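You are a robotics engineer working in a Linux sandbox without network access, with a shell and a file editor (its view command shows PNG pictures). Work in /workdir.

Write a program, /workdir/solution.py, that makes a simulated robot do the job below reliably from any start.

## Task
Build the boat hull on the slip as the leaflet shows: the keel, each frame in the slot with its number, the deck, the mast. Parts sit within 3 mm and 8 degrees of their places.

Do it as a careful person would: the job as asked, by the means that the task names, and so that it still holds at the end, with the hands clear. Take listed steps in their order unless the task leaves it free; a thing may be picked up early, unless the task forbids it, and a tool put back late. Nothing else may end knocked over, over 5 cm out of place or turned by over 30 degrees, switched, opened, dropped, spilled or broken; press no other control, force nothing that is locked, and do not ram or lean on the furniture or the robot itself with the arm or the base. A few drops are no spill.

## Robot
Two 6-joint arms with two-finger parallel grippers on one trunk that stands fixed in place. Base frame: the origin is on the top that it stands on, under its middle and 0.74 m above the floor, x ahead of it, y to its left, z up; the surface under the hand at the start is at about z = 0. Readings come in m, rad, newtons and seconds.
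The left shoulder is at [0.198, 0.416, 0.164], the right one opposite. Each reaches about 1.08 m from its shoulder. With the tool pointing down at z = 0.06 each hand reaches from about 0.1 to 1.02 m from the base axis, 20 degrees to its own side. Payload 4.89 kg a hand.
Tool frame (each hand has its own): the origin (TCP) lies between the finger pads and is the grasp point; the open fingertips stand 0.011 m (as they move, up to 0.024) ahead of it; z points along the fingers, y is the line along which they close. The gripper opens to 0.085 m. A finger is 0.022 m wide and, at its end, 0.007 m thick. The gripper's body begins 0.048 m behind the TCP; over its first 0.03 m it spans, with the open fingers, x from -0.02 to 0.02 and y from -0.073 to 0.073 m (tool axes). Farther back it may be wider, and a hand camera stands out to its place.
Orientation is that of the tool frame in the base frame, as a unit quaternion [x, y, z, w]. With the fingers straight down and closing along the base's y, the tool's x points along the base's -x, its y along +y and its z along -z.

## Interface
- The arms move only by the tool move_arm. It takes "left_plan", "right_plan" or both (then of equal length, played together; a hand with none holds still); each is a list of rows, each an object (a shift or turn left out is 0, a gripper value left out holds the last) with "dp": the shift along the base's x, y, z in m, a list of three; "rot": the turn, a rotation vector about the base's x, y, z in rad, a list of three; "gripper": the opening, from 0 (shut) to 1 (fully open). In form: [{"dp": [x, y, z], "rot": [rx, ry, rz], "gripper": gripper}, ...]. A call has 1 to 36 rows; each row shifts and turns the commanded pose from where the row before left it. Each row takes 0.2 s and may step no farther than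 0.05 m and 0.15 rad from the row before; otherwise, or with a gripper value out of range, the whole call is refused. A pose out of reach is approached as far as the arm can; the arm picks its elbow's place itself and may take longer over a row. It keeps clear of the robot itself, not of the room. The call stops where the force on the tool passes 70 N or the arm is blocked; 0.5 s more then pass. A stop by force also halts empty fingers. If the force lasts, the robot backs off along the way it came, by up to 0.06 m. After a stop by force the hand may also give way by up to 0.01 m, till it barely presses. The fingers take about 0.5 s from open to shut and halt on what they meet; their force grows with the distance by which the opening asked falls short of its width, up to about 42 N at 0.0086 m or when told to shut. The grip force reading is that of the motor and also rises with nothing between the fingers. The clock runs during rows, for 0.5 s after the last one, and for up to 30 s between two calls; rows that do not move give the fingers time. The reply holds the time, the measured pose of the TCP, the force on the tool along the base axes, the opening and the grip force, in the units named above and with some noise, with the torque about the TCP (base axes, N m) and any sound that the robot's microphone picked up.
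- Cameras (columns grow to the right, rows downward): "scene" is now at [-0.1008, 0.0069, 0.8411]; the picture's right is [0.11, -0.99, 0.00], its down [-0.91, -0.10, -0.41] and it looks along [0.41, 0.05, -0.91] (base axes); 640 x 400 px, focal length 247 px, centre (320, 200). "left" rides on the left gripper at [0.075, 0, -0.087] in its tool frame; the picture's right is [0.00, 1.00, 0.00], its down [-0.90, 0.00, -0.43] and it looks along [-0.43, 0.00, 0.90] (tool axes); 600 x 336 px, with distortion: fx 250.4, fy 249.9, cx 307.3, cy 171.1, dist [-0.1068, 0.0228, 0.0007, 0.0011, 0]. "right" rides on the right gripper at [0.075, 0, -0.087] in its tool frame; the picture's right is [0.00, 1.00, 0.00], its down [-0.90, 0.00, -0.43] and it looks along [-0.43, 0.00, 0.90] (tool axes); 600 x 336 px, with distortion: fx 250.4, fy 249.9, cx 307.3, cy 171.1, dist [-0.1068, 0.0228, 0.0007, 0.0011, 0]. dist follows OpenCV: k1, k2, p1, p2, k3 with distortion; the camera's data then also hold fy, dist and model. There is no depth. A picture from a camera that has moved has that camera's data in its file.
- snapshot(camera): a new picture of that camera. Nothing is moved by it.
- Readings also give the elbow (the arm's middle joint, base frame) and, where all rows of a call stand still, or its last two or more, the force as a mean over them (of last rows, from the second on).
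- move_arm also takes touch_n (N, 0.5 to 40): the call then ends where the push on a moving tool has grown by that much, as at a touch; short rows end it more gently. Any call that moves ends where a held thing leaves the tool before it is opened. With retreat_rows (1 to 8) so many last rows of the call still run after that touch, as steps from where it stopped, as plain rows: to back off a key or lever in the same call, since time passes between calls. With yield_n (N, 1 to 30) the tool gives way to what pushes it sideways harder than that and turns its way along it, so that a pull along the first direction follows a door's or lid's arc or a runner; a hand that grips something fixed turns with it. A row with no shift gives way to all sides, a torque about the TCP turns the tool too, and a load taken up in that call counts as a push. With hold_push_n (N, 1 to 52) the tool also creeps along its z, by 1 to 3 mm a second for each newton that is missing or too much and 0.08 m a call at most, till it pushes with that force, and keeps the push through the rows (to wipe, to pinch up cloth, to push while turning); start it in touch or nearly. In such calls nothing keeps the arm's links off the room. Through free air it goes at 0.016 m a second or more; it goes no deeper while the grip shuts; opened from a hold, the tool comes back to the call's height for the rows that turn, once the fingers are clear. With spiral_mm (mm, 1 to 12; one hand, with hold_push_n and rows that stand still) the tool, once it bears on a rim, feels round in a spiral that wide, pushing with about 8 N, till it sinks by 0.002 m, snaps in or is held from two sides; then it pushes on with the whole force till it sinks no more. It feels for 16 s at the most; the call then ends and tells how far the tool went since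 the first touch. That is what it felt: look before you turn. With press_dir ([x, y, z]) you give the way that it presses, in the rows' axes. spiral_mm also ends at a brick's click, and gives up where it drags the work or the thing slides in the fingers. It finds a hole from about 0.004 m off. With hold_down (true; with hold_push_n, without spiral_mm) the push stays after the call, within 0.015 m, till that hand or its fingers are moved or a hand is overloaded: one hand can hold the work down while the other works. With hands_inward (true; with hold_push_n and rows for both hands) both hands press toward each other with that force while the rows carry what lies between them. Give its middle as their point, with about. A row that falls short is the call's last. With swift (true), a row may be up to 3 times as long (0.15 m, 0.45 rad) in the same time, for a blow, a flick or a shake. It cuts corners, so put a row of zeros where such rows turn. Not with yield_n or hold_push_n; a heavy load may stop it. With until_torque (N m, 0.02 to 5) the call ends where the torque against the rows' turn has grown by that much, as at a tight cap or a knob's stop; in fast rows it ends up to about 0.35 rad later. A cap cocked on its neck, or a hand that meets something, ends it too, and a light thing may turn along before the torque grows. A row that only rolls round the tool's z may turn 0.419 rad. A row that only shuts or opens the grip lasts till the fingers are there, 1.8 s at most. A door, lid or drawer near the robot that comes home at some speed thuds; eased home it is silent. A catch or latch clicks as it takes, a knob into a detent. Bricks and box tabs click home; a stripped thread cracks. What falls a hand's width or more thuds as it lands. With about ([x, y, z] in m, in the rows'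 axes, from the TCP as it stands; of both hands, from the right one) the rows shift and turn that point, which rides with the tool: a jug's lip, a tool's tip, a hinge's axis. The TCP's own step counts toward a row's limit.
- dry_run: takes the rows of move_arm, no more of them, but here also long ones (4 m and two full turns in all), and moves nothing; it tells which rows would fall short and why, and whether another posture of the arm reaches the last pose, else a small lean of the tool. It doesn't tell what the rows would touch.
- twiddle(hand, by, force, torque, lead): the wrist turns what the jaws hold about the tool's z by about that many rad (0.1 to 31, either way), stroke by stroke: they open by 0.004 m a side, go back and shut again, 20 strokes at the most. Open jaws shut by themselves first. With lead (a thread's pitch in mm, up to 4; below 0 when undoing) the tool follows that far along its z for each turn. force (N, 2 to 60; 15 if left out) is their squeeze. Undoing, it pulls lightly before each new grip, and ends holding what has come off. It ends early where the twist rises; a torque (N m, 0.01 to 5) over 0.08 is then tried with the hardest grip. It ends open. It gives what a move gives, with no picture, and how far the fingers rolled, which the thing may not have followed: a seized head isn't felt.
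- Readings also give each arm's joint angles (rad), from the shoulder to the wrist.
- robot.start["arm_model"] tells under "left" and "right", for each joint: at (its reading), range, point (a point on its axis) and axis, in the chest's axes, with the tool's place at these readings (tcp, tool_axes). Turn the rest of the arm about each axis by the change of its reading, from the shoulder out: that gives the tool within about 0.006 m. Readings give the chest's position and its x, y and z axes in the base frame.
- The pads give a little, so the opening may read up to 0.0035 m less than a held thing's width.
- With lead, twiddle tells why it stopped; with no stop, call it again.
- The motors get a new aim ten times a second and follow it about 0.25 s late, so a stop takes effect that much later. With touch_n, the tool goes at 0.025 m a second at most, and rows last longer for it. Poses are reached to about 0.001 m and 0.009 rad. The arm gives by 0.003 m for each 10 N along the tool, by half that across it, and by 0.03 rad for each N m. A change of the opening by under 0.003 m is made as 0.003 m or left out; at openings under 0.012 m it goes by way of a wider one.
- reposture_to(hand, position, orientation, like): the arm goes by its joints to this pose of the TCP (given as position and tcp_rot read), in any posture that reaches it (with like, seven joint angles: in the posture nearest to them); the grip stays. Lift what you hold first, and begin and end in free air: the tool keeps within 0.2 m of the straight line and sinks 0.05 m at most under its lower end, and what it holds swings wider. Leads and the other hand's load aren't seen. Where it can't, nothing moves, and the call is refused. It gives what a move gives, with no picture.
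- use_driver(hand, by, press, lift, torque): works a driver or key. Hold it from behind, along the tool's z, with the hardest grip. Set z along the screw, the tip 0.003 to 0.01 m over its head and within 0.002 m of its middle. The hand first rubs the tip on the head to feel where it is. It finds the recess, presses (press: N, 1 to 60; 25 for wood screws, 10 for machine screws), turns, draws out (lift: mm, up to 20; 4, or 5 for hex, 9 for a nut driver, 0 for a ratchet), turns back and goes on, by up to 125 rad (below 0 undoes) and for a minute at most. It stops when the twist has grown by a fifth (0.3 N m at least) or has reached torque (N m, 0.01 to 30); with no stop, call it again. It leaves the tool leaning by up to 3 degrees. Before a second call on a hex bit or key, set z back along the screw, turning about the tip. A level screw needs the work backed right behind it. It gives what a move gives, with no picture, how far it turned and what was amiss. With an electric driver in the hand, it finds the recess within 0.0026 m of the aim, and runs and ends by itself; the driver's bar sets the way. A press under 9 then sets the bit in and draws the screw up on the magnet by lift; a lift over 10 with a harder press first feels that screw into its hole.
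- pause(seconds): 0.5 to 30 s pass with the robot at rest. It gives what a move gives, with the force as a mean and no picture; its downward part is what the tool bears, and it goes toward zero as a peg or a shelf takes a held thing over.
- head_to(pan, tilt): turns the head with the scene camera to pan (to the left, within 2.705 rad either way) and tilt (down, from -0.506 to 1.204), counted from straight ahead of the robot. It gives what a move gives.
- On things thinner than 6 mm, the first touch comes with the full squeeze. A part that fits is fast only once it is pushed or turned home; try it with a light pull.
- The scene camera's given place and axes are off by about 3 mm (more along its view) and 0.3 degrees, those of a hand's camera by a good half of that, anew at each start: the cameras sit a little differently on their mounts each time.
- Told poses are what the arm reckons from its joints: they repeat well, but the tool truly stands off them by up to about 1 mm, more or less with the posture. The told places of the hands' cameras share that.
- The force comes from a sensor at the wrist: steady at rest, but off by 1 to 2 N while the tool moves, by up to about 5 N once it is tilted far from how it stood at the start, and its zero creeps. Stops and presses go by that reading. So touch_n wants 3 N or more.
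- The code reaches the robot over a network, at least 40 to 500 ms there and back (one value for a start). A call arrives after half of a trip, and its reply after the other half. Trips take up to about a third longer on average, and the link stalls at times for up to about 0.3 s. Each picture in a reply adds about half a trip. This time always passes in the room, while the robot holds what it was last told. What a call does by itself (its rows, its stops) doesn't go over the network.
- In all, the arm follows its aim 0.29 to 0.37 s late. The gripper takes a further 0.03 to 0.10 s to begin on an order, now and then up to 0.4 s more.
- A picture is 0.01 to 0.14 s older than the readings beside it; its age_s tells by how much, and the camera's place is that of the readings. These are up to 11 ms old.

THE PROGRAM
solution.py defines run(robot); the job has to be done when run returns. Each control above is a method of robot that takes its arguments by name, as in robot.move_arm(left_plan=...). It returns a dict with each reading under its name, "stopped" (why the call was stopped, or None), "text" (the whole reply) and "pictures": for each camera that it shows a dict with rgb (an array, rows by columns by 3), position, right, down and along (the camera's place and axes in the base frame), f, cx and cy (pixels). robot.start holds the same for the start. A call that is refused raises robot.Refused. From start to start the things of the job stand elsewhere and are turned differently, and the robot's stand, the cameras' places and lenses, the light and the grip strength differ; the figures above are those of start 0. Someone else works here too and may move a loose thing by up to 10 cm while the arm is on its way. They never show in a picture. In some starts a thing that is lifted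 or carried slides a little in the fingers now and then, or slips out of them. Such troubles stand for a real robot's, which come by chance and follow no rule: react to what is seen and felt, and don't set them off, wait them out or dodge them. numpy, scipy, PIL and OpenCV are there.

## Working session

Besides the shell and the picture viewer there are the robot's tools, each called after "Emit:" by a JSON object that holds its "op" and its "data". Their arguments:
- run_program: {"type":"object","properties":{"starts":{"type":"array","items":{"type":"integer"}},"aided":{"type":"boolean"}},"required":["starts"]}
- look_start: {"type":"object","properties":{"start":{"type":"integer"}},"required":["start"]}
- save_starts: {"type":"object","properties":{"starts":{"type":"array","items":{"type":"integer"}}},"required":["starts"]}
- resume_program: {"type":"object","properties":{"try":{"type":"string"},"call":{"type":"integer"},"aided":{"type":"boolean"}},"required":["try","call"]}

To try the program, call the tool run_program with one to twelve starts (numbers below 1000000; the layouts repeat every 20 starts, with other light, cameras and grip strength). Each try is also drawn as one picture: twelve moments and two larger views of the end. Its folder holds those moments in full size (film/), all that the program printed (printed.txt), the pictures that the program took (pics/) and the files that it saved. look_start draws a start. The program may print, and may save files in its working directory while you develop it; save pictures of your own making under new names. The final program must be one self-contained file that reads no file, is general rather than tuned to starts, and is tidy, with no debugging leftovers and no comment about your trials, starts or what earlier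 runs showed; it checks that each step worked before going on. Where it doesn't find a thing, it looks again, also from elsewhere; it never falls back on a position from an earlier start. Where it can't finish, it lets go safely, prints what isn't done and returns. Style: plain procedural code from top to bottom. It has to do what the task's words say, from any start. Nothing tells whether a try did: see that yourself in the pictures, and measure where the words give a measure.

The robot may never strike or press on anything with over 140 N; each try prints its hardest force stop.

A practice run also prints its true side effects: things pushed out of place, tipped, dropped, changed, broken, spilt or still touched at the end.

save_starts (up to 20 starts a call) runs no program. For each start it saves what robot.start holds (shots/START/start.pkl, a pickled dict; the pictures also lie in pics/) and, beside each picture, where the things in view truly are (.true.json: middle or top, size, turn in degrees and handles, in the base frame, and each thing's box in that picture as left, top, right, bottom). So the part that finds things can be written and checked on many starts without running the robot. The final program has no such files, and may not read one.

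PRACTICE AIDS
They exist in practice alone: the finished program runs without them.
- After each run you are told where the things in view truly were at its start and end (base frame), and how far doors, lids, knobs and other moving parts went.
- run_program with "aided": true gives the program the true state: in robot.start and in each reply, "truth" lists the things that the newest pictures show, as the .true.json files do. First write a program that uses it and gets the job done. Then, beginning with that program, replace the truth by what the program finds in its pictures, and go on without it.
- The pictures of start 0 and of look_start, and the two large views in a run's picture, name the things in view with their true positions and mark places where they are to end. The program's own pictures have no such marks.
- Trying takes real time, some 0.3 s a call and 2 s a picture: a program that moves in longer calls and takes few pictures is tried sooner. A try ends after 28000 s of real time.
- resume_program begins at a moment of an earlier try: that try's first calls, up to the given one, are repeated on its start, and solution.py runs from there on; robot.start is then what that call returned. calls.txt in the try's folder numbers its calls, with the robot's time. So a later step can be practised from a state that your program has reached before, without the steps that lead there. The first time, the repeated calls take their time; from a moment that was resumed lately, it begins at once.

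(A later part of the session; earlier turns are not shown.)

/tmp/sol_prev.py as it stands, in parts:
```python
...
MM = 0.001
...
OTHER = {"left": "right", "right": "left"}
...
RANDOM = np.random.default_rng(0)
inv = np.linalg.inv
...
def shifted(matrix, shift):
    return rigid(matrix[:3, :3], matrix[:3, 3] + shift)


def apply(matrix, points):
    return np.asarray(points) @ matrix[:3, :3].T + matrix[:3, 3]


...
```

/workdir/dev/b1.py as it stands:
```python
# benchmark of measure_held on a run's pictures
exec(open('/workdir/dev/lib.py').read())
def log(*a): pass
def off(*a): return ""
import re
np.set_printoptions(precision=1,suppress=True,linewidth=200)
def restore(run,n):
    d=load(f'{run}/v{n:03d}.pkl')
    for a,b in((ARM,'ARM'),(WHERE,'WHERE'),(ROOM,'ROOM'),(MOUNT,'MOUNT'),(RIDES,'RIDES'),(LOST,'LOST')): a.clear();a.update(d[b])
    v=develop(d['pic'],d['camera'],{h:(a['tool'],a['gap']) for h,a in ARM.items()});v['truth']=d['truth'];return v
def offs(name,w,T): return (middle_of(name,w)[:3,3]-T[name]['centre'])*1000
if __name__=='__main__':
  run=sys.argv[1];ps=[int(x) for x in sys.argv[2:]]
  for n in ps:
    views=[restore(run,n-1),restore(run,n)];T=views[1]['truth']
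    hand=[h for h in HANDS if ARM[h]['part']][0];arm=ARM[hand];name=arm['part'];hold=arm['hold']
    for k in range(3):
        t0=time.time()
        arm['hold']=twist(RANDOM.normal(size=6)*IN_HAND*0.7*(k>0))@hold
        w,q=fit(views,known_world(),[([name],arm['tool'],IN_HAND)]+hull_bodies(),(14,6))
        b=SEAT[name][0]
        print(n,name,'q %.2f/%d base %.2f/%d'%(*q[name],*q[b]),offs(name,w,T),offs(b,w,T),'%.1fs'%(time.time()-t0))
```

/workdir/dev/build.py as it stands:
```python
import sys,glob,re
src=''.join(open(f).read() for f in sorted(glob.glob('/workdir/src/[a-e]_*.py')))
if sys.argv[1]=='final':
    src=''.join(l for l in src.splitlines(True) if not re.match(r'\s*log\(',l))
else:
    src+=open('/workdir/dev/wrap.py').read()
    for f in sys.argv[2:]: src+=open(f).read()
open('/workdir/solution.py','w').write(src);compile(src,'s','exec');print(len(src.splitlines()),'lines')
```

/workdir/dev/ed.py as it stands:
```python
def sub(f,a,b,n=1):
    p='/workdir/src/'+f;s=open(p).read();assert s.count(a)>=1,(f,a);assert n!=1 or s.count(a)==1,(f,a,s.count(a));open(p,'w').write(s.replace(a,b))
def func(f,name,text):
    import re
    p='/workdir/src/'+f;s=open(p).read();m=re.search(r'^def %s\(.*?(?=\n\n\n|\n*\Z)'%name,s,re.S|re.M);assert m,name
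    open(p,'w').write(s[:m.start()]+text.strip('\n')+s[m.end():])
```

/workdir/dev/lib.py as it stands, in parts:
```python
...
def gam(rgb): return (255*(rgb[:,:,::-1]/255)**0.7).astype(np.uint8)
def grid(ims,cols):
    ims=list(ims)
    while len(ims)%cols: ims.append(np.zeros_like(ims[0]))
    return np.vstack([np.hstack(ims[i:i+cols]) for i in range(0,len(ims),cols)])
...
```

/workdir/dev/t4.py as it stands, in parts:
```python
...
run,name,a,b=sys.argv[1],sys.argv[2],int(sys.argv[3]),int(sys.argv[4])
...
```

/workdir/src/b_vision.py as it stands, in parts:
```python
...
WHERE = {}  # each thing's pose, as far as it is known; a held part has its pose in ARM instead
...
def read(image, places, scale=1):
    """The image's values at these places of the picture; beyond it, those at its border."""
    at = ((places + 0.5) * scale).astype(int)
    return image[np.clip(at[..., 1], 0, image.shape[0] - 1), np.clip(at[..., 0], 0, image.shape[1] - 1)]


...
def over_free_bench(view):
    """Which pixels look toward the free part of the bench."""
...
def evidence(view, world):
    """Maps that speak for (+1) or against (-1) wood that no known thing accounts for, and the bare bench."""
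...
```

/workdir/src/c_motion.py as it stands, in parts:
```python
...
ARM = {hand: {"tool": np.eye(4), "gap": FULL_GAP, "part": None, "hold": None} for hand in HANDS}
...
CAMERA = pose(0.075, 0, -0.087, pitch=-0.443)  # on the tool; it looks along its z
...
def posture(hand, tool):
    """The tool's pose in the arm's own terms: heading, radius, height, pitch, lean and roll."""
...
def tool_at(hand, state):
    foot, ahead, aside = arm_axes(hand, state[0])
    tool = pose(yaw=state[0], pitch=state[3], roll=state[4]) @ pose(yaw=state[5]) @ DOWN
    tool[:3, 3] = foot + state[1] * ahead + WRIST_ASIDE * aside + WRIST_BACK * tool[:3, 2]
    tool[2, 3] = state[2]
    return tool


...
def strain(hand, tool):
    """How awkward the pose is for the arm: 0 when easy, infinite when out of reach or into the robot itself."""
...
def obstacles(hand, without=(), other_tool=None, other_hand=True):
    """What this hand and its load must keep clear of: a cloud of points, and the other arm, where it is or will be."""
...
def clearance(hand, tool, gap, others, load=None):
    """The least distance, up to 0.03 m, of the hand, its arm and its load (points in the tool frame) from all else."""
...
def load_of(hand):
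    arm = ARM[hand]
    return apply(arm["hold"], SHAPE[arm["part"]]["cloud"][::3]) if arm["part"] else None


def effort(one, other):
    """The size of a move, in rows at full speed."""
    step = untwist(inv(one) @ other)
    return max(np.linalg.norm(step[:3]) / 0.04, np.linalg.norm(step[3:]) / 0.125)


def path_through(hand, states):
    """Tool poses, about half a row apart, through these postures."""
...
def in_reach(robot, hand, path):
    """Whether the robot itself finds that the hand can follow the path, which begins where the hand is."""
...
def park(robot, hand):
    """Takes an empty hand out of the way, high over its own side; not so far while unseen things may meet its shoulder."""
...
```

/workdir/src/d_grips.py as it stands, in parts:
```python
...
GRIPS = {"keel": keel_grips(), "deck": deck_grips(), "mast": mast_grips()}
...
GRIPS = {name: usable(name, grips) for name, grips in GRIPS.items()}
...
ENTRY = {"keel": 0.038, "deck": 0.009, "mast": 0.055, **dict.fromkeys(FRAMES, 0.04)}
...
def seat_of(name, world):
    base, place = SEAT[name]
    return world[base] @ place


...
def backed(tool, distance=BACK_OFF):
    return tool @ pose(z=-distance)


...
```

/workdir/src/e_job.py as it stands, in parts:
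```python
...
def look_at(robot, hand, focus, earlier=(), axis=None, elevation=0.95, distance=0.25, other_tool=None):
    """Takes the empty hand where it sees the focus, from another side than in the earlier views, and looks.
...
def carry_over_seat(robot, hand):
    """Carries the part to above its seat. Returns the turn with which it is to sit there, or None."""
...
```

```bash
cd /workdir && cat > /tmp/e.py <<'EOF'
exec(open('/workdir/dev/ed.py').read())
func('c_motion.py','ways','''
def detour(hand, first, last, free):
    """Postures that lead from first to last by free moves, found by growing a tree from each end; None if none is."""
    trees, scale = ([[first]], [[last]]), np.array([0.4, 1, 1, 0.25, 0.25, 0.12])

    def grow(tree, target, most):
        branch = min(tree, key=lambda each: np.linalg.norm((each[-1] - target) * scale))
        steps = np.linspace(branch[-1], target, 2 + int(np.linalg.norm((branch[-1] - target) * scale) / 0.02))[1:]
        reached = list(itertools.takewhile(lambda state: free(tool_at(hand, state)), steps[:most]))
        tree += [branch + [state] for state in reached[::-3][::-1]]
        return len(reached) == len(steps)

    for turn in range(700):
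        own, other = trees[turn % 2], trees[1 - turn % 2]
        size, target = len(own), first + RANDOM.uniform() * (last - first)
        grow(own, target + RANDOM.normal(size=6) * (0.4, 0.12, 0.1, 0.5, 0.5, 0.9) + (0, 0, 0.05, 0, 0, 0), 6)
        if len(own) > size and grow(other, own[-1][-1], 99):
            states, kept = trees[0][-1] + trees[1][-1][-2::-1], [first]
            while len(states) > 1:
                states = states[next(index for index in range(len(states) - 1, 0, -1) if index == 1
                                     or all(map(free, path_through(hand, [states[0], states[index]])))):]
                kept.append(states[0])
            return kept
    return None


def ways(hand, start, goal, free):
    """Free paths from start to goal: the direct one, ones that rise, swing wide or roll early or late, then others."""
    first, last = posture(hand, start), posture(hand, goal)
    plans = [[first, last]]
    for rise, bulge, rolled in sorted(itertools.product((0, 0.025, 0.05, 0.09, 0.14), (0, 0.07, -0.05), (0.5, 0, 1)),
                                      key=lambda way: way[0] + 0.6 * abs(way[1]) + 0.05 * abs(way[2] - 0.5)):
        up, down = first.copy(), last.copy()
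        up[2] = down[2] = max(first[2], last[2]) + rise
        plans.append([first, up, (up + down) / 2 + (0, bulge, 0, 0, 0, (rolled - 0.5) * (last[5] - first[5])), down, last])
    paths = (path_through(hand, plan) for plan in plans)
    yield from itertools.islice((path for path in paths if all(map(free, RANDOM.permutation(path)))), 3)
    while plan := detour(hand, first, last, free):
        yield path_through(hand, plan)
''')
func('c_motion.py','find_way','''
def find_way(robot, hand, goal, gap, margin):
    """A path to the goal that keeps the margin, or less of it near its ends. None where there is none."""
    start, others, load = ARM[hand]["tool"], obstacles(hand), load_of(hand)
    ends = [(tool, clearance(hand, tool, gap, others, load)) for tool in (start, goal)]

    def free(tool):
        wanted = min(margin, *(room + 6 * MM * effort(tool, end) for end, room in ends)) - 2 * MM
        return strain(hand, tool) < np.inf and clearance(hand, tool, gap, others, load) >= wanted

    way = next((path for path in itertools.islice(ways(hand, start, goal, free), 6) if in_reach(robot, hand, path)), None)
    log("no way", hand, np.round(goal[:3, 3], 3), "start room %.3f goal room %.3f" % (ends[0][1], ends[1][1])) if not way else None
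    return way
''')
EOF
python3 /tmp/e.py; cat > dev/t7.py <<'EOF'
__name__='x';exec(open('/workdir/dev/b1.py').read())
def log(*a): print(*a)
class R:
    Refused=Exception
    def dry_run(s,**k): return {"text":"ok"}
def follow(robot,hand,path,gap=None,**k):
    print('  path',hand,len(path),np.round(path[-1][:3,3]*1000),'post',np.round(posture(hand,path[-1]),2).tolist());ARM[hand]['tool']=path[-1];return True
def look(robot,hand): return {'told':ARM[hand]['tool']@CAMERA}
if sys.argv[1]=='a':
    restore('runs/014_start0',37)
    hand='left';name='frame 2';arm=ARM[hand]
    grip=min(GRIPS[name],key=lambda g:effort(backed(WHERE[name]@g['tool']),arm['tool']))
    arm.update(part=name,hold=inv(grip['tool']),gap=0.006);del WHERE[name]
    arm['tool']=shifted(arm['tool'],(0,0,0.05))
    t0=time.time();turn=carry_over_seat(R(),hand);print(time.time()-t0)
    seat=seat_of(name,WHERE)
    print(len(look_at(R(), OTHER[hand], apply(seat, (0, 0, ENTRY[name] + 0.02)), [], arm["tool"][:3, 1], 0.6,0.25, seat @ turn @ inv(arm["hold"]))),time.time()-t0)
else:
  for run,n in(('014_start1',184),('014_start6',151)):
    restore('runs/'+run,n);print(np.round(posture('left',ARM['left']['tool']),2).tolist(),ARM['left']['tool'][:3,3]*1000)
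    t0=time.time();print(park(R(),'left'),time.time()-t0)
EOF
python3 dev/t7.py a; python3 dev/t7.py b
```

```text
  path left 19 [307.  30. 153.] post [-0.85, 0.62, 0.15, 0.77, 0.26, -0.26]
0.05723071098327637
  path right 48 [235.  48. 227.] post [1.08, 0.42, 0.23, -0.32, -0.27, -0.68]
1 2.079571008682251
[-1.15, 0.33, 0.31, -0.3, 0.3, 0.76] [166.3  26.4 312. ]
  path left 23 [400. 360. 330.] post [0.18, 0.39, 0.33, 0.3, 0.05, -0.18]
True 0.3588862419128418
[-1.18, 0.29, 0.25, -0.49, 0.48, 0.71] [189.6  46.  250. ]
  path left 27 [400. 360. 330.] post [0.18, 0.39, 0.33, 0.3, 0.05, -0.18]
True 0.4550015926361084
```

```bash
cd /workdir && python3 dev/build.py dev
```

```text
1798 lines
```

Emit:
{"op": "run_program", "data": {"starts": [0,5,7,8,9,10], "aided": true}}

```text
start 0: the program ran to its end; ended at 700 s after 495 calls; force stops 0; side effects: none; picture: runs/015_start0/film.png
truly, at the start (base frame, m): building slip middle [0.254, 0.055, 0.025], turned 21.0 degrees; boat keel middle [0.311, -0.145, 0.051], turned -8.0 degrees; bow frame middle [0.35, 0.434, 0.038], turned -91.0 degrees; fore frame middle [0.212, 0.436, 0.038], turned -91.0 degrees; midship frame middle [0.396, 0.434, 0.038], turned -91.0 degrees; aft frame middle [0.304, 0.435, 0.038], turned -91.0 degrees; stern frame middle [0.258, 0.435, 0.038], turned -91.0 degrees; boat deck middle [0.296, -0.236, 0.021], turned 172.0 degrees; boat mast middle [0.165, -0.272, 0.099], turned -98.0 degrees; leaflet middle [0.566, 0.163, 0.133], turned -95.0 degrees; leaflet middle [0.519, 1.035, 0.303], turned -90.0 degrees; keel and deck board middle [0.301, -0.21, 0.017], turned -98.0 degrees
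truly, at the end (base frame, m): building slip middle [0.254, 0.055, 0.025], turned 21.0 degrees; boat keel middle [0.26, 0.057, 0.055], turned 21.0 degrees; bow frame middle [0.333, 0.085, 0.058], turned 111.0 degrees; fore frame middle [0.292, 0.069, 0.058], turned -69.0 degrees; midship frame middle [0.251, 0.054, 0.058], turned 111.0 degrees; aft frame middle [0.21, 0.038, 0.058], turned 111.0 degrees; stern frame middle [0.169, 0.023, 0.058], turned -70.0 degrees; boat deck middle [0.259, 0.057, 0.101], turned 21.0 degrees; boat mast middle [0.272, 0.061, 0.135], turned -31.0 degrees; frame rack board middle [0.31, 0.435, 0.016], turned -91.0 degrees; leaflet middle [0.566, 0.163, 0.133], turned -95.0 degrees; keel and deck board middle [0.301, -0.21, 0.017], turned -98.0 degrees; lime spindle blank middle [0.613, -0.35, 0.023], turned -169.0 degrees; cherry spindle blank middle [0.605, -0.435, 0.018], turned 174.0 degrees; walnut spindle blank middle [0.59, -0.51, 0.021], turned -178.0 degrees; pear bowl blank middle [0.63, 0.565, 0.021], turned -171.0 degrees
The frame 4 slipped out of the left hand.
The hull is built.

start 5: the program ran to its end; ended at 427 s after 272 calls; force stops 0; side effects: none; picture: runs/015_start5/film.png
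truly, at the start (base frame, m): building slip middle [0.314, 0.08, 0.025], turned -140.0 degrees; boat keel middle [0.366, -0.164, 0.051], turned 0.0 degrees; bow frame middle [0.384, 0.37, 0.038], turned -63.0 degrees; fore frame middle [0.26, 0.308, 0.038], turned -63.0 degrees; midship frame middle [0.425, 0.39, 0.038], turned -63.0 degrees; aft frame middle [0.342, 0.349, 0.038], turned -63.0 degrees; stern frame middle [0.301, 0.329, 0.038], turned -63.0 degrees; boat deck middle [0.364, -0.257, 0.021], turned 180.0 degrees; boat mast middle [0.239, -0.31, 0.099], turned -90.0 degrees; leaflet middle [0.618, 0.138, 0.133], turned -87.0 degrees; frame rack board middle [0.342, 0.349, 0.016], turned -63.0 degrees; keel and deck board middle [0.365, -0.23, 0.017], turned -90.0 degrees; pear bowl blank middle [0.68, 0.515, 0.021], turned -171.0 degrees; oak bowl blank middle [0.665, 0.635, 0.017], turned -126.0 degrees
truly, at the end (base frame, m): building slip middle [0.314, 0.08, 0.025], turned -140.0 degrees; boat keel middle [0.309, 0.076, 0.055], turned -140.0 degrees; bow frame middle [0.248, 0.025, 0.058], turned -50.0 degrees; fore frame middle [0.282, 0.053, 0.058], turned -50.0 degrees; midship frame middle [0.316, 0.081, 0.058], turned -50.0 degrees; aft frame middle [0.35, 0.11, 0.058], turned -50.0 degrees; stern frame middle [0.384, 0.138, 0.058], turned -50.0 degrees; boat deck middle [0.31, 0.076, 0.101], turned -140.0 degrees; boat mast middle [0.299, 0.068, 0.135], turned -50.0 degrees; frame rack board middle [0.342, 0.349, 0.016], turned -63.0 degrees; keel and deck board middle [0.365, -0.23, 0.017], turned -90.0 degrees; leaflet middle [0.618, 0.138, 0.133], turned -87.0 degrees; lime spindle blank middle [0.663, -0.4, 0.023], turned -169.0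 degrees; cherry spindle blank middle [0.655, -0.485, 0.018], turned 174.0 degrees; walnut spindle blank middle [0.64, -0.56, 0.021], turned -178.0 degrees; pear bowl blank middle [0.68, 0.515, 0.021], turned -171.0 degrees
The hull is built.

start 7: the program ran to its end; ended at 440 s after 266 calls; force stops 0; side effects: none; picture: runs/015_start7/film.png
truly, at the start (base frame, m): building slip middle [0.297, -0.027, 0.025], turned -166.0 degrees; boat keel middle [0.355, -0.214, 0.051], turned 3.0 degrees; bow frame middle [0.384, 0.28, 0.038], turned -94.0 degrees; fore frame middle [0.247, 0.289, 0.038], turned -94.0 degrees; midship frame middle [0.43, 0.277, 0.038], turned -94.0 degrees; aft frame middle [0.339, 0.283, 0.038], turned -94.0 degrees; stern frame middle [0.293, 0.286, 0.038], turned -94.0 degrees; boat deck middle [0.425, -0.353, 0.021], turned 11.0 degrees; boat mast middle [0.235, -0.366, 0.099], turned -87.0 degrees; leaflet middle [0.634, -0.003, 0.133], turned -90.0 degrees; pear bowl blank middle [0.68, 0.465, 0.021], turned -171.0 degrees; frame rack board middle [0.339, 0.283, 0.016], turned -94.0 degrees; oak bowl blank middle [0.665, 0.585, 0.017], turned -126.0 degrees; keel and deck board middle [0.357, -0.28, 0.017], turned -87.0 degrees
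truly, at the end (base frame, m): building slip middle [0.297, -0.027, 0.025], turned -166.0 degrees; boat keel middle [0.291, -0.028, 0.055], turned -167.0 degrees; bow frame middle [0.214, -0.047, 0.058], turned 104.0 degrees; fore frame middle [0.257, -0.036, 0.058], turned 103.0 degrees; midship frame middle [0.3, -0.026, 0.058], turned 103.0 degrees; aft frame middle [0.343, -0.016, 0.058], turned 104.0 degrees; stern frame middle [0.385, -0.005, 0.058], turned 103.0 degrees; boat deck middle [0.291, -0.028, 0.101], turned -167.0 degrees; boat mast middle [0.278, -0.031, 0.135], turned -17.0 degrees; frame rack board middle [0.337, 0.283, 0.016], turned -94.0 degrees; keel and deck board middle [0.357, -0.28, 0.017], turned -87.0 degrees; lime spindle blank middle [0.663, -0.45, 0.023], turned -169.0 degrees; pear bowl blank middle [0.68, 0.465, 0.021], turned -171.0 degrees; cherry spindle blank middle [0.655, -0.535, 0.018], turned 174.0 degrees
The hull is built.

start 8: the program ran to its end; ended at 430 s after 270 calls; force stops 0; side effects: none; picture: runs/015_start8/film.png
truly, at the start (base frame, m): building slip middle [0.33, 0.075, 0.025], turned -36.0 degrees; boat keel middle [0.335, -0.16, 0.051], turned 2.0 degrees; bow frame middle [0.406, 0.362, 0.038], turned -102.0 degrees; fore frame middle [0.271, 0.391, 0.038], turned -102.0 degrees; midship frame middle [0.451, 0.353, 0.038], turned -102.0 degrees; aft frame middle [0.361, 0.372, 0.038], turned -102.0 degrees; stern frame middle [0.316, 0.381, 0.038], turned -102.0 degrees; boat deck middle [0.386, -0.341, 0.019], turned -42.0 degrees; boat mast middle [0.213, -0.31, 0.099], turned -88.0 degrees; leaflet middle [0.619, 0.057, 0.133], turned -93.0 degrees; frame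 rack board middle [0.361, 0.372, 0.016], turned -102.0 degrees; pear bowl blank middle [0.68, 0.515, 0.021], turned -171.0 degrees; oak bowl blank middle [0.665, 0.635, 0.017], turned -126.0 degrees; keel and deck board middle [0.336, -0.226, 0.017], turned -88.0 degrees
truly, at the end (base frame, m): building slip middle [0.33, 0.075, 0.025], turned -36.0 degrees; boat keel middle [0.335, 0.072, 0.055], turned -36.0 degrees; bow frame middle [0.399, 0.025, 0.058], turned -126.0 degrees; fore frame middle [0.363, 0.051, 0.058], turned 54.0 degrees; midship frame middle [0.328, 0.077, 0.058], turned -126.0 degrees; aft frame middle [0.293, 0.103, 0.058], turned -126.0 degrees; stern frame middle [0.257, 0.129, 0.058], turned -126.0 degrees; boat deck middle [0.335, 0.071, 0.101], turned -36.0 degrees; boat mast middle [0.346, 0.064, 0.135], turned -37.0 degrees; frame rack board middle [0.361, 0.372, 0.016], turned -102.0 degrees; keel and deck board middle [0.336, -0.226, 0.017], turned -88.0 degrees; lime spindle blank middle [0.663, -0.4, 0.023], turned -169.0 degrees; cherry spindle blank middle [0.655, -0.485, 0.018], turned 174.0 degrees; walnut spindle blank middle [0.64, -0.56, 0.021], turned -178.0 degrees; leaflet middle [0.619, 0.057, 0.133], turned -93.0 degrees; pear bowl blank middle [0.68, 0.515, 0.021], turned -171.0 degrees
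The hull is built.

start 9: the program ran to its end; ended at 435 s after 275 calls; force stops 0; side effects: none; picture: runs/015_start9/film.png
truly, at the start (base frame, m): building slip middle [0.307, 0.079, 0.025], turned 134.0 degrees; boat keel middle [0.366, -0.199, 0.051], turned -9.0 degrees; bow frame middle [0.406, 0.36, 0.038], turned -106.0 degrees; fore frame middle [0.274, 0.399, 0.038], turned -106.0 degrees; midship frame middle [0.45, 0.347, 0.038], turned -106.0 degrees; aft frame middle [0.362, 0.373, 0.038], turned -106.0 degrees; stern frame middle [0.318, 0.386, 0.038], turned -106.0 degrees; boat deck middle [0.349, -0.29, 0.021], turned 171.0 degrees; boat mast middle [0.218, -0.323, 0.099], turned -99.0 degrees; leaflet middle [0.63, 0.06, 0.133], turned -90.0 degrees; pear bowl blank middle [0.68, 0.515, 0.021], turned -171.0 degrees; oak bowl blank middle [0.665, 0.635, 0.017], turned -126.0 degrees; frame rack board middle [0.362, 0.373, 0.016], turned -106.0 degrees; keel and deck board middle [0.354, -0.264, 0.017], turned -99.0 degrees
truly, at the end (base frame, m): building slip middle [0.307, 0.079, 0.025], turned 134.0 degrees; boat keel middle [0.304, 0.083, 0.055], turned 134.0 degrees; bow frame middle [0.249, 0.139, 0.058], turned -136.0 degrees; fore frame middle [0.28, 0.108, 0.058], turned 44.0 degrees; midship frame middle [0.31, 0.076, 0.058], turned -136.0 degrees; aft frame middle [0.341, 0.045, 0.058], turned -136.0 degrees; stern frame middle [0.371, 0.013, 0.058], turned -136.0 degrees; boat deck middle [0.304, 0.082, 0.101], turned 134.0 degrees; boat mast middle [0.295, 0.092, 0.135], turned -47.0 degrees; frame rack board middle [0.361, 0.373, 0.016], turned -106.0 degrees; keel and deck board middle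 [0.355, -0.264, 0.017], turned -99.0 degrees; lime spindle blank middle [0.663, -0.4, 0.023], turned -169.0 degrees; cherry spindle blank middle [0.655, -0.485, 0.018], turned 174.0 degrees; walnut spindle blank middle [0.64, -0.56, 0.021], turned -178.0 degrees; pear bowl blank middle [0.68, 0.515, 0.021], turned -171.0 degrees; leaflet middle [0.63, 0.06, 0.133], turned -90.0 degrees
The hull is built.

start 10: the program ran to its end; ended at 428 s after 287 calls; force stops 0; side effects: none; picture: runs/015_start10/film.png
truly, at the start (base frame, m): building slip middle [0.305, -0.106, 0.025], turned 7.0 degrees; boat keel middle [0.352, -0.224, 0.051], turned -3.0 degrees; bow frame middle [0.401, 0.249, 0.038], turned -100.0 degrees; fore frame middle [0.265, 0.274, 0.038], turned -100.0 degrees; midship frame middle [0.446, 0.241, 0.038], turned -100.0 degrees; aft frame middle [0.356, 0.257, 0.038], turned -100.0 degrees; stern frame middle [0.31, 0.266, 0.038], turned -100.0 degrees; boat deck middle [0.345, -0.317, 0.021], turned 177.0 degrees; boat mast middle [0.218, -0.364, 0.099], turned -93.0 degrees; frame rack board middle [0.356, 0.257, 0.016], turned -100.0 degrees; leaflet middle [0.639, 0.115, 0.133], turned -89.0 degrees; pear bowl blank middle [0.68, 0.465, 0.021], turned -171.0 degrees; keel and deck board middle [0.348, -0.29, 0.017], turned -93.0 degrees
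truly, at the end (base frame, m): building slip middle [0.305, -0.106, 0.025], turned 7.0 degrees; boat keel middle [0.31, -0.105, 0.055], turned 7.0 degrees; bow frame middle [0.388, -0.096, 0.058], turned 97.0 degrees; fore frame middle [0.344, -0.101, 0.058], turned 97.0 degrees; midship frame middle [0.3, -0.107, 0.058], turned 97.0 degrees; aft frame middle [0.257, -0.112, 0.058], turned 97.0 degrees; stern frame middle [0.213, -0.117, 0.058], turned 97.0 degrees; boat deck middle [0.309, -0.105, 0.101], turned 7.0 degrees; boat mast middle [0.322, -0.104, 0.135], turned -53.0 degrees; keel and deck board middle [0.348, -0.29, 0.017], turned -93.0 degrees; frame rack board middle [0.356, 0.257, 0.016], turned -101.0 degrees; lime spindle blank middle [0.663, -0.45, 0.023], turned -169.0 degrees; leaflet middle [0.639, 0.115, 0.133], turned -89.0 degrees; pear bowl blank middle [0.68, 0.465, 0.021], turned -171.0 degrees; cherry spindle blank middle [0.655, -0.535, 0.018], turned 174.0 degrees
The hull is built.
```

```bash
cd /workdir && N=30 python3 dev/sum.py 015
```

```text
## 015_start0 699.5 #495 p131 END cpu 178 | dry 35 noway 5 lineups 18 | The frame 4 slipped out of the left hand. / The hull is built.
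    273.8 #173 p49 STOP stopped in row 5 (left hand): the held thing left the tool; the commanded pose is now the measured one [[-0.4, 0.7, -0.
    293.4 #194 p55 == frame 4 attempt 2 hand None lost ['frame 4']
    323.1 #216 p61 == frame 4 attempt 3 hand None lost ['frame 4']
    352.8 #238 p67 == frame 4 attempt 4 hand None lost ['frame 4']
    399.1 #271 p76 == frame 4 attempt 5 hand None lost ['frame 4']
    418.8 #291 p82 == frame 4 attempt 6 hand None lost ['frame 4']
    448.9 #313 p88 == frame 4 attempt 7 hand None lost ['frame 4']
    504.5 #347 p97 == frame 4 attempt 8 hand None lost []
    520.3 #354 p98 MOVED frame 5 [0.259, 0.435, 0.038] -91.0 -> [0.262, 0.436, 0.038] -91.0 1
    522.0 #355 p98 MOVED frame 5 [0.262, 0.436, 0.038] -91.0 -> [0.266, 0.436, 0.038] -91.0 0
    522.0 #355 p98 == frame 4 attempt 9 hand left lost []
    568.5 #383 p105 TEXT ["left hand out of reach, approached as far as the arm can: row 8 (row 8: the arm would meet the robot's body; short b
## 015_start10 427.8 #287 p96 END cpu 105 | dry 0 noway 0 lineups 24 | The hull is built.
    418.7 #280 p94 MOVED mast [0.324, -0.104, 0.135] -53.0 -> [0.321, -0.103, 0.135] -53.0 1
## 015_start5 426.9 #272 p86 END cpu 91 | dry 0 noway 0 lineups 20 | The hull is built.
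    115.8 #58 p15 MOVED deck [0.364, -0.257, 0.021] 180.0 -> [0.364, -0.257, 0.021] -180.0 0
    355.2 #225 p71 MOVED deck [0.364, -0.257, 0.021] -180.0 -> [0.364, -0.258, 0.021] 180.0 0
## 015_start7 440.1 #266 p82 END cpu 100 | dry 0 noway 0 lineups 18 | The hull is built.
## 015_start8 430.1 #270 p84 END cpu 93 | dry 0 noway 0 lineups 19 | The hull is built.
## 015_start9 435.4 #275 p88 END cpu 90 | dry 0 noway 0 lineups 21 | The hull is built.
```

View /workdir/runs/015_start0/film.png

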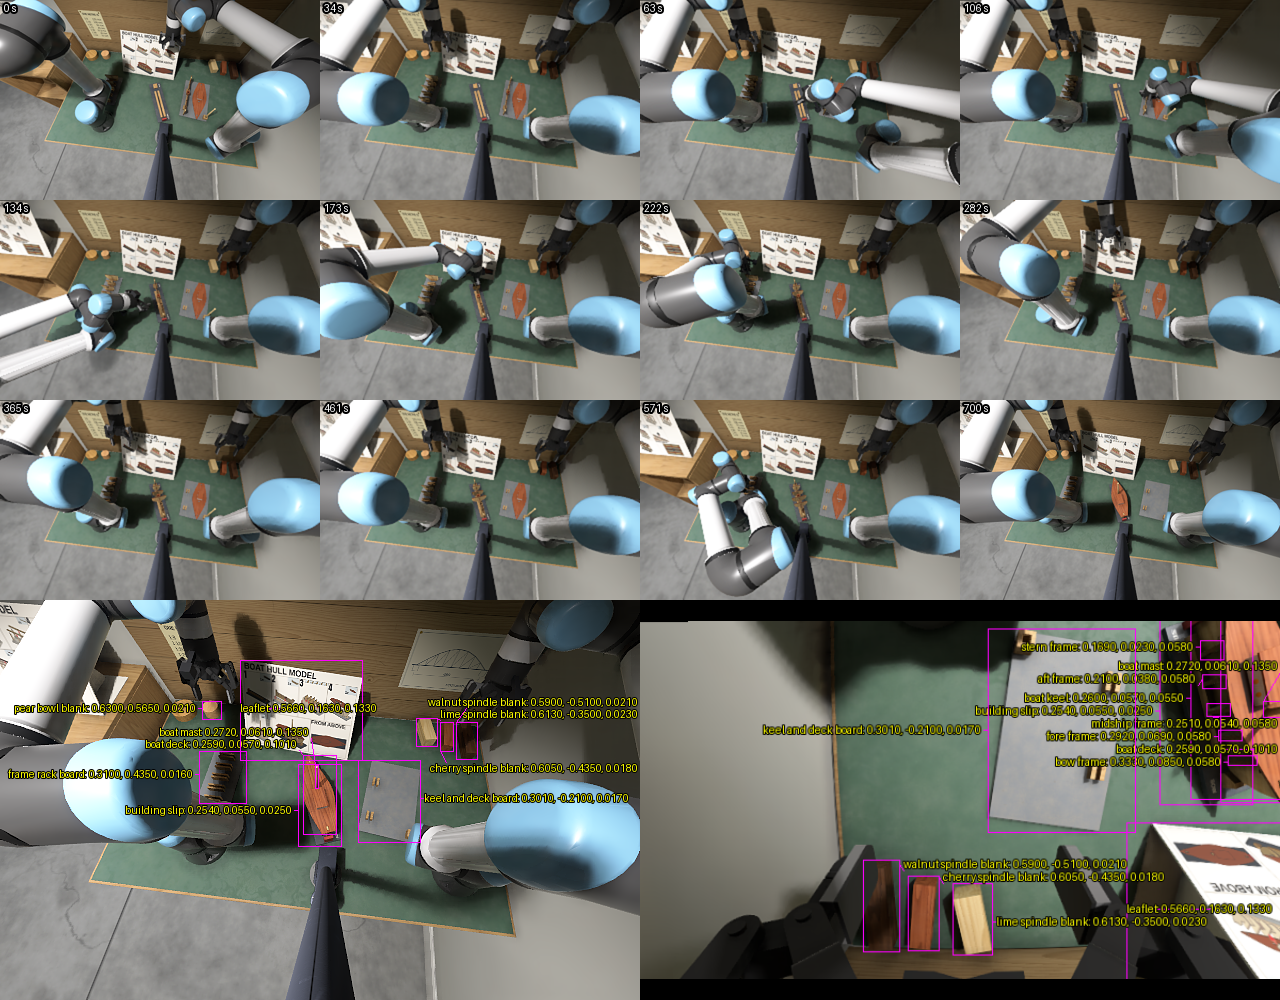

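```bash
cd /workdir && awk '$1>260 && $1<575' runs/015_start0/log.txt | grep -v "  try \| dry " | cut -c1-150 | sed 's/  */ /g' | grep -v "candidate \(slip\|rack\|board\)" | head -120
```

```text
 266.9 #169 p49 before grip [0.81, 95.0] [0.89, 308.62] off(0.2 1.0 0.1 tilt 0/0)
 272.3 #172 p49 shut on 0.0059 for 0.006
 273.8 #173 p49 STOP stopped in row 5 (left hand): the held thing left the tool; the commanded pose is now the measured one [[-0.4, 0.7, -0.5]]
 275.4 #174 p49 == frame 4 attempt 1 hand None lost ['frame 4']
 293.4 #194 p55 candidate frame 4 [0.59 0.542 0.05 ] [0.44, 0.73] off(285.2 105.1 12.1 tilt 140/0) True
 293.4 #194 p55 candidate frame 4 [0.598 0.557 0.039] [0.37, 0.03] off(293.0 119.6 1.5 tilt 50/0) True
 293.4 #194 p55 candidate frame 4 [0.59 0.545 0.042] [0.4, 0.23] off(284.5 107.7 4.2 tilt 48/0) True
 293.4 #194 p55 candidate frame 4 [0.617 0.572 0.034] [0.46, 0.95] off(312.0 134.9 -4.1 tilt 145/0) True
 293.4 #194 p55 candidate frame 4 [0.609 0.564 0.033] [0.4, 0.17] off(304.0 126.9 -4.7 tilt 6/0) True
 293.4 #194 p55 candidate frame 4 [0.603 0.572 0.035] [0.43, 0.58] off(298.2 135.4 -3.4 tilt 29/0) True
 293.4 #194 p55 candidate frame 4 [ 0.515 -0.497 0.042] [0.36, 0.01] off(209.6 -933.8 4.1 tilt 54/0) True
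 293.4 #194 p55 candidate frame 4 [ 0.557 -0.351 0.035] [0.47, 2.57] off(251.7 -787.6 -2.9 tilt 74/0) True
 293.4 #194 p55 candidate frame 4 [ 0.564 -0.347 0.038] [0.27, 0.0] off(258.6 -784.4 0.1 tilt 77/0) True
 293.4 #194 p55 candidate frame 4 [ 0.512 -0.492 0.048] [0.36, 0.01] off(207.0 -928.8 9.6 tilt 56/0) False
 293.4 #194 p55 candidate frame 4 [ 0.539 -0.408 0.038] [0.42, 0.91] off(233.5 -845.1 -0.4 tilt 77/0) True
 293.4 #194 p55 candidate frame 4 [ 0.511 -0.491 0.034] [0.38, 0.14] off(206.3 -927.6 -3.7 tilt 70/0) True
 293.4 #194 p55 == frame 4 attempt 2 hand None lost ['frame 4']
 323.1 #216 p61 candidate frame 4 [0.6 0.563 0.04 ] [0.45, 1.48] off(294.7 126.0 1.6 tilt 45/0) True
 323.1 #216 p61 candidate frame 4 [0.588 0.548 0.054] [0.44, 1.31] off(283.0 111.4 15.7 tilt 140/0) True
 323.1 #216 p61 candidate frame 4 [0.587 0.548 0.052] [0.39, 0.19] off(282.4 110.9 14.4 tilt 131/0) True
 323.1 #216 p61 candidate frame 4 [0.607 0.555 0.038] [0.47, 2.9] off(302.3 118.0 0.3 tilt 40/0) True
 323.1 #216 p61 candidate frame 4 [0.588 0.549 0.038] [0.35, 0.0] off(283.3 112.0 0.1 tilt 56/0) True
 323.1 #216 p61 candidate frame 4 [0.63 0.569 0.01 ] [0.58, 11.49] off(324.6 132.3 -28.0 tilt 80/0) False
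 323.1 #216 p61 candidate frame 4 [0.596 0.559 0.041] [0.47, 2.59] off(291.1 122.3 3.2 tilt 57/0) True
 323.1 #216 p61 candidate frame 4 [0.605 0.552 0.034] [0.4, 0.72] off(300.4 115.1 -3.9 tilt 20/0) True
 323.1 #216 p61 candidate frame 4 [0.598 0.561 0.033] [0.34, 0.0] off(292.8 124.3 -4.9 tilt 16/0) True
 323.1 #216 p61 candidate frame 4 [0.597 0.562 0.028] [0.29, 0.0] off(292.1 124.5 -9.7 tilt 5/0) True
 323.1 #216 p61 candidate frame 4 [0.598 0.546 0.04 ] [0.38, 0.21] off(293.1 108.9 2.2 tilt 12/0) False
 323.1 #216 p61 candidate frame 4 [ 0.533 -0.416 0.04 ] [0.44, 0.92] off(227.9 -853.0 2.1 tilt 63/0) True
 323.1 #216 p61 == frame 4 attempt 3 hand None lost ['frame 4']
 352.8 #238 p67 candidate frame 4 [0.568 0.658 0.047] [0.5, 3.01] off(262.8 221.2 8.8 tilt 153/0) True
 352.8 #238 p67 candidate frame 4 [0.564 0.65 0.034] [0.41, 0.5] off(259.5 212.6 -4.4 tilt 63/0) True
 352.8 #238 p67 candidate frame 4 [0.565 0.656 0.035] [0.43, 1.09] off(260.1 218.9 -3.0 tilt 69/0) True
 352.8 #238 p67 candidate frame 4 [0.579 0.657 0.028] [0.55, 5.78] off(273.6 220.2 -9.8 tilt 53/0) True
 352.8 #238 p67 candidate frame 4 [0.577 0.67 0.031] [0.48, 2.69] off(271.5 233.5 -6.9 tilt 33/0) True
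 352.8 #238 p67 candidate frame 4 [0.573 0.672 0.033] [0.41, 0.7] off(268.0 234.9 -5.1 tilt 37/0) True
 352.8 #238 p67 candidate frame 4 [ 0.553 -0.35 0.035] [0.39, 0.32] off(247.6 -787.3 -3.2 tilt 73/0) True
 352.8 #238 p67 candidate frame 4 [ 0.567 -0.356 0.041] [0.48, 3.29] off(262.2 -793.4 3.2 tilt 78/0) True
 352.8 #238 p67 candidate frame 4 [ 0.586 -0.353 0.034] [0.54, 7.86] off(281.0 -790.4 -4.4 tilt 82/0) True
 352.8 #238 p67 candidate frame 4 [ 0.589 -0.355 0.031] [0.52, 6.55] off(284.2 -791.5 -7.3 tilt 85/0) False
 352.8 #238 p67 candidate frame 4 [ 0.514 -0.506 0.036] [0.44, 1.05] off(208.5 -942.8 -1.7 tilt 54/0) True
 352.8 #238 p67 candidate frame 4 [ 0.604 -0.36 0.007] [0.63, 16.43] off(299.4 -796.8 -31.3 tilt 98/0) False
 352.8 #238 p67 == frame 4 attempt 4 hand None lost ['frame 4']
 382.3 #260 p73 candidate frame 4 [0.611 0.554 0.033] [0.7, 7.37] off(305.5 116.7 -5.3 tilt 30/0) True
 382.3 #260 p73 candidate frame 4 [0.614 0.559 0.031] [0.65, 5.02] off(309.2 122.0 -7.1 tilt 35/0) True
 382.3 #260 p73 candidate frame 4 [0.605 0.546 0.04 ] [0.64, 5.66] off(300.2 108.8 2.0 tilt 26/0) False
 382.3 #260 p73 candidate frame 4 [0.602 0.552 0.033] [0.57, 3.32] off(297.1 114.7 -4.5 tilt 16/0) True
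 382.3 #260 p73 candidate frame 4 [0.605 0.551 0.039] [0.65, 5.43] off(299.9 113.6 0.7 tilt 30/0) True
 382.3 #260 p73 candidate frame 4 [0.602 0.544 0.04 ] [0.61, 4.41] off(296.6 106.5 2.3 tilt 17/0) True
 399.1 #271 p76 candidate frame 4 [0.614 0.558 0.028] [0.35, 0.0] off(308.6 120.7 -9.7 tilt 32/0) True
 399.1 #271 p76 candidate frame 4 [0.633 0.559 0.015] [0.49, 8.42] off(328.3 121.6 -23.3 tilt 73/0) False
 399.1 #271 p76 candidate frame 4 [0.629 0.557 0.017] [0.44, 3.26] off(323.6 120.2 -21.4 tilt 57/0) False
 399.1 #271 p76 candidate frame 4 [0.605 0.562 0.037] [0.4, 1.21] off(300.4 124.7 -1.3 tilt 48/0) True
 399.1 #271 p76 candidate frame 4 [0.622 0.55 0.032] [0.33, 0.0] off(317.0 113.3 -5.8 tilt 44/0) False
 399.1 #271 p76 candidate frame 4 [0.628 0.557 0.025] [0.38, 0.33] off(323.0 120.1 -13.3 tilt 57/0) False
 399.1 #271 p76 candidate frame 4 [0.624 0.548 0.038] [0.33, 0.0] off(318.6 110.5 -0.3 tilt 37/0) True
 399.1 #271 p76 == frame 4 attempt 5 hand None lost ['frame 4']
 418.8 #291 p82 candidate frame 4 [0.593 0.547 0.043] [0.34, 0.0] off(287.6 110.5 4.8 tilt 54/0) True
 418.8 #291 p82 candidate frame 4 [0.597 0.563 0.041] [0.39, 0.29] off(291.8 126.3 3.3 tilt 38/0) True
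 418.8 #291 p82 candidate frame 4 [0.613 0.549 0.037] [0.51, 6.52] off(307.7 111.9 -1.4 tilt 37/0) True
 418.8 #291 p82 candidate frame 4 [0.629 0.571 0.012] [0.55, 8.85] off(324.2 134.5 -25.7 tilt 71/0) False
 418.8 #291 p82 candidate frame 4 [0.608 0.551 0.038] [0.42, 1.16] off(303.3 113.5 0.1 tilt 36/0) True
 418.8 #291 p82 candidate frame 4 [0.625 0.565 0.019] [0.55, 9.09] off(320.3 128.4 -19.1 tilt 72/0) False
 418.8 #291 p82 candidate frame 4 [0.597 0.555 0.039] [0.38, 0.18] off(291.9 117.9 0.6 tilt 50/0) True
 418.8 #291 p82 candidate frame 4 [ 0.557 -0.355 0.035] [0.45, 1.19] off(251.7 -791.7 -2.9 tilt 58/0) True
 418.8 #291 p82 candidate frame 4 [ 0.555 -0.345 0.037] [0.43, 0.75] off(250.2 -781.9 -0.6 tilt 69/0) True
 418.8 #291 p82 candidate frame 4 [ 0.551 -0.35 0.048] [0.42, 0.63] off(245.7 -786.7 9.9 tilt 114/0) True
 418.8 #291 p82 candidate frame 4 [ 0.56 -0.347 0.033] [0.38, 0.15] off(254.6 -784.0 -4.9 tilt 64/0) True
 418.8 #291 p82 candidate frame 4 [ 0.537 -0.413 0.04 ] [0.47, 1.85] off(232.2 -850.4 1.7 tilt 58/0) True
 418.8 #291 p82 == frame 4 attempt 6 hand None lost ['frame 4']
 448.9 #313 p88 candidate frame 4 [0.56 0.642 0.038] [0.38, 0.09] off(255.0 204.7 0.4 tilt 83/0) False
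 448.9 #313 p88 candidate frame 4 [0.575 0.645 0.026] [0.49, 1.54] off(270.3 207.7 -11.9 tilt 72/0) True
 448.9 #313 p88 candidate frame 4 [0.57 0.644 0.03 ] [0.55, 2.75] off(264.8 207.2 -8.1 tilt 65/0) True
 448.9 #313 p88 candidate frame 4 [0.561 0.651 0.034] [0.36, 0.01] off(256.3 213.7 -4.0 tilt 79/0) True
 448.9 #313 p88 candidate frame 4 [0.579 0.656 0.02 ] [0.53, 2.38] off(273.7 218.9 -18.3 tilt 70/0) True
 448.9 #313 p88 candidate frame 4 [0.56 0.655 0.037] [0.4, 0.19] off(254.7 217.9 -0.8 tilt 68/0) True
 448.9 #313 p88 candidate frame 4 [ 0.554 -0.349 0.032] [0.42, 0.85] off(249.4 -785.9 -6.3 tilt 66/0) True
 448.9 #313 p88 candidate frame 4 [ 0.594 -0.356 0.021] [0.63, 17.25] off(289.1 -793.4 -17.0 tilt 51/0) False
 448.9 #313 p88 candidate frame 4 [ 0.556 -0.348 0.037] [0.38, 0.13] off(251.4 -785.4 -1.1 tilt 71/0) True
 448.9 #313 p88 candidate frame 4 [ 0.602 -0.36 0.007] [0.62, 14.56] off(297.4 -797.3 -30.8 tilt 98/0) False
 448.9 #313 p88 candidate frame 4 [ 0.597 -0.363 0.001] [0.43, 1.14] off(291.6 -800.3 -37.3 tilt 92/0) False
 448.9 #313 p88 candidate frame 4 [ 0.401 -0.243 0.023] [0.51, 9.91] off(96.4 -680.0 -14.6 tilt 62/0) True
 448.9 #313 p88 == frame 4 attempt 7 hand None lost ['frame 4']
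 477.6 #335 p94 candidate frame 4 [0.6 0.562 0.032] [0.4, 0.2] off(295.3 125.3 -6.3 tilt 5/0) True
 477.6 #335 p94 candidate frame 4 [0.302 0.457 0.041] [0.75, 21.57] off(-2.7 20.2 3.0 tilt 73/0) True
 477.6 #335 p94 candidate frame 4 [0.591 0.542 0.039] [0.4, 0.31] off(286.3 105.1 0.6 tilt 76/0) True
 477.6 #335 p94 candidate frame 4 [0.304 0.462 0.034] [0.69, 15.97] off(-0.8 25.3 -4.0 tilt 22/0) True
 477.6 #335 p94 candidate frame 4 [0.598 0.557 0.035] [0.39, 0.17] off(293.3 120.2 -3.1 tilt 9/0) True
 477.6 #335 p94 candidate frame 4 [0.31 0.442 0.033] [0.77, 39.53] off(5.1 4.9 -4.6 tilt 15/0) True
 504.5 #347 p97 candidate frame 4 [0.309 0.438 0.039] [0.79, 75.4] off(3.8 0.6 0.6 tilt 7/0) True
 504.5 #347 p97 candidate frame 4 [0.305 0.432 0.055] [0.56, 17.39] off(-0.0 -4.8 16.6 tilt 28/0) True
 504.5 #347 p97 candidate frame 4 [0.307 0.439 0.053] [0.49, 7.58] off(2.0 2.1 15.2 tilt 145/0) True
 504.5 #347 p97 candidate frame 4 [0.303 0.431 0.054] [0.45, 4.09] off(-1.9 -6.3 16.4 tilt 138/0) True
 504.5 #347 p97 candidate frame 4 [0.301 0.433 0.056] [0.47, 5.63] off(-3.8 -4.1 17.7 tilt 147/0) True
 504.5 #347 p97 candidate frame 4 [0.298 0.441 0.054] [0.5, 7.62] off(-6.7 4.1 16.3 tilt 123/0) True
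 504.5 #347 p97 candidate frame 4 [0.304 0.439 0.057] [0.46, 5.03] off(-1.3 2.2 18.6 tilt 157/0) True
 504.5 #347 p97 check keel [0.94, 720.0]
 504.5 #347 p97 check frame 1 [0.9, 220.0]
 504.5 #347 p97 check frame 2 [0.92, 348.0]
 504.5 #347 p97 check frame 3 [0.98, 187.0]
 504.5 #347 p97 check frame 4 [0.84, 195.0]
 504.5 #347 p97 check frame 5 [0.91, 98.0]
 504.5 #347 p97 check deck [0.97, 644.0]
 504.5 #347 p97 check mast [0.55, 18.0]
 504.5 #347 p97 == frame 4 attempt 8 hand None lost []
 504.5 #347 p97 seat error frame 4 [ 339.4 -232. -19.1] [ -6.8 1.3 -21.2] proud -17.7
 504.5 #347 p97 takes 43 options 39
 504.5 #347 p97 take frame 4 left cost 0.0 [0.305 0.438 0.074] [ 0.12 -0. -0.99]
 515.1 #351 p98 before grip [0.8, 95.0] [0.8, 19.61] off(3.8 0.9 0.6 tilt 7/0)
 520.3 #354 p98 MOVED frame 5 [0.259, 0.435, 0.038] -91.0 -> [0.262, 0.436, 0.038] -91.0 1
 520.3 #354 p98 MOVED rack [0.305, 0.435, 0.016] -91.0 -> [0.309, 0.435, 0.017] -91.0 0
 520.3 #354 p98 shut on 0.0063 for 0.006
 522.0 #355 p98 MOVED frame 5 [0.262, 0.436, 0.038] -91.0 -> [0.266, 0.436, 0.038] -91.0 0
 522.0 #355 p98 MOVED rack [0.309, 0.435, 0.017] -91.0 -> [0.312, 0.435, 0.016] -91.0 0
 522.0 #355 p98 == frame 4 attempt 9 hand left lost []
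 534.8 #363 p101 held frame 4 ('off(0.2 -0.4 0.8 tilt 0/0) rel(-0.0 0.3 0.9)', 'slid', [1.0, -0.1, -0.3])
 534.8 #363 p101 line up [-1.8 0.1 20.3] [-0.22 0.14 -0.06]
 537.9 #366 p103 held frame 4 ('off(-0.5 -0.3 1.0 tilt 1/0) rel(-0.6 0.1 1.1)', 'slid', [-0.1, -0.0, 0.1])
 537.9 #366 p103 line up [ 0.4 -0.3 -0.6] [-0.32 0.24 -0.07]
 542.0 #367 p103 lowered to 0.3 firm True
```

```bash
cd /workdir && cat dev/t4.py; grep " room" runs/015_start0/log.txt | head -1; cat > /tmp/v.py <<'EOF'
__name__='x';exec(open('/workdir/dev/b1.py').read())
ims=[]
for n in range(50,56):
    v=restore('runs/015_start0',n);e=evidence(v,WHERE)[...,0]
    im=gam(v['rgb']);im[e>0.3]=(255,0,255);im[~over_free_bench(v)]//=2;ims.append(im)
cv2.imwrite('/tmp/a.png',grid(ims,2))
EOF
python3 /tmp/v.py
```

```text
# search for a lost part on the pictures of a run: run, part, first picture, last picture
__name__='x';exec(open('/workdir/dev/b1.py').read())
run,name,a,b=sys.argv[1],sys.argv[2],int(sys.argv[3]),int(sys.argv[4])
views=[restore('/workdir/runs/'+run,n) for n in range(a,b+1)];T=views[-1]['truth']
def log(*a): print(*a)
def off(n,w,rel=0): return str(offs(n,w,T))+' tilt %.0f/%s'%(np.degrees(np.arccos(w[n][2,2])),T[n]['tilt'])
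WHERE.pop(name,None)
for k in range(int(sys.argv[5]) if len(sys.argv)>5 else 1):
    t0=time.time();WHERE.pop(name,None);ok=find_part(views,name,LOST.get(name));print(ok,ok and off(name,WHERE),'%.0fs'%(time.time()-t0))
if ok: cv2.imwrite('/tmp/a.png',grid([overlay(v,WHERE,[name],1) for v in views],2))
  21.5 #22 p6 room [-0.56  0.75] [0.52, 0.51, 0.54, 0.56, 0.6, 0.68, 0.68, 0.68, 0.68, 0.45, 0.45, 0.46, 0.47, 0.47, 0.48, 0.48, 0.51, 0.68, 0.68, 0.59, 0.58, 0.56]
```

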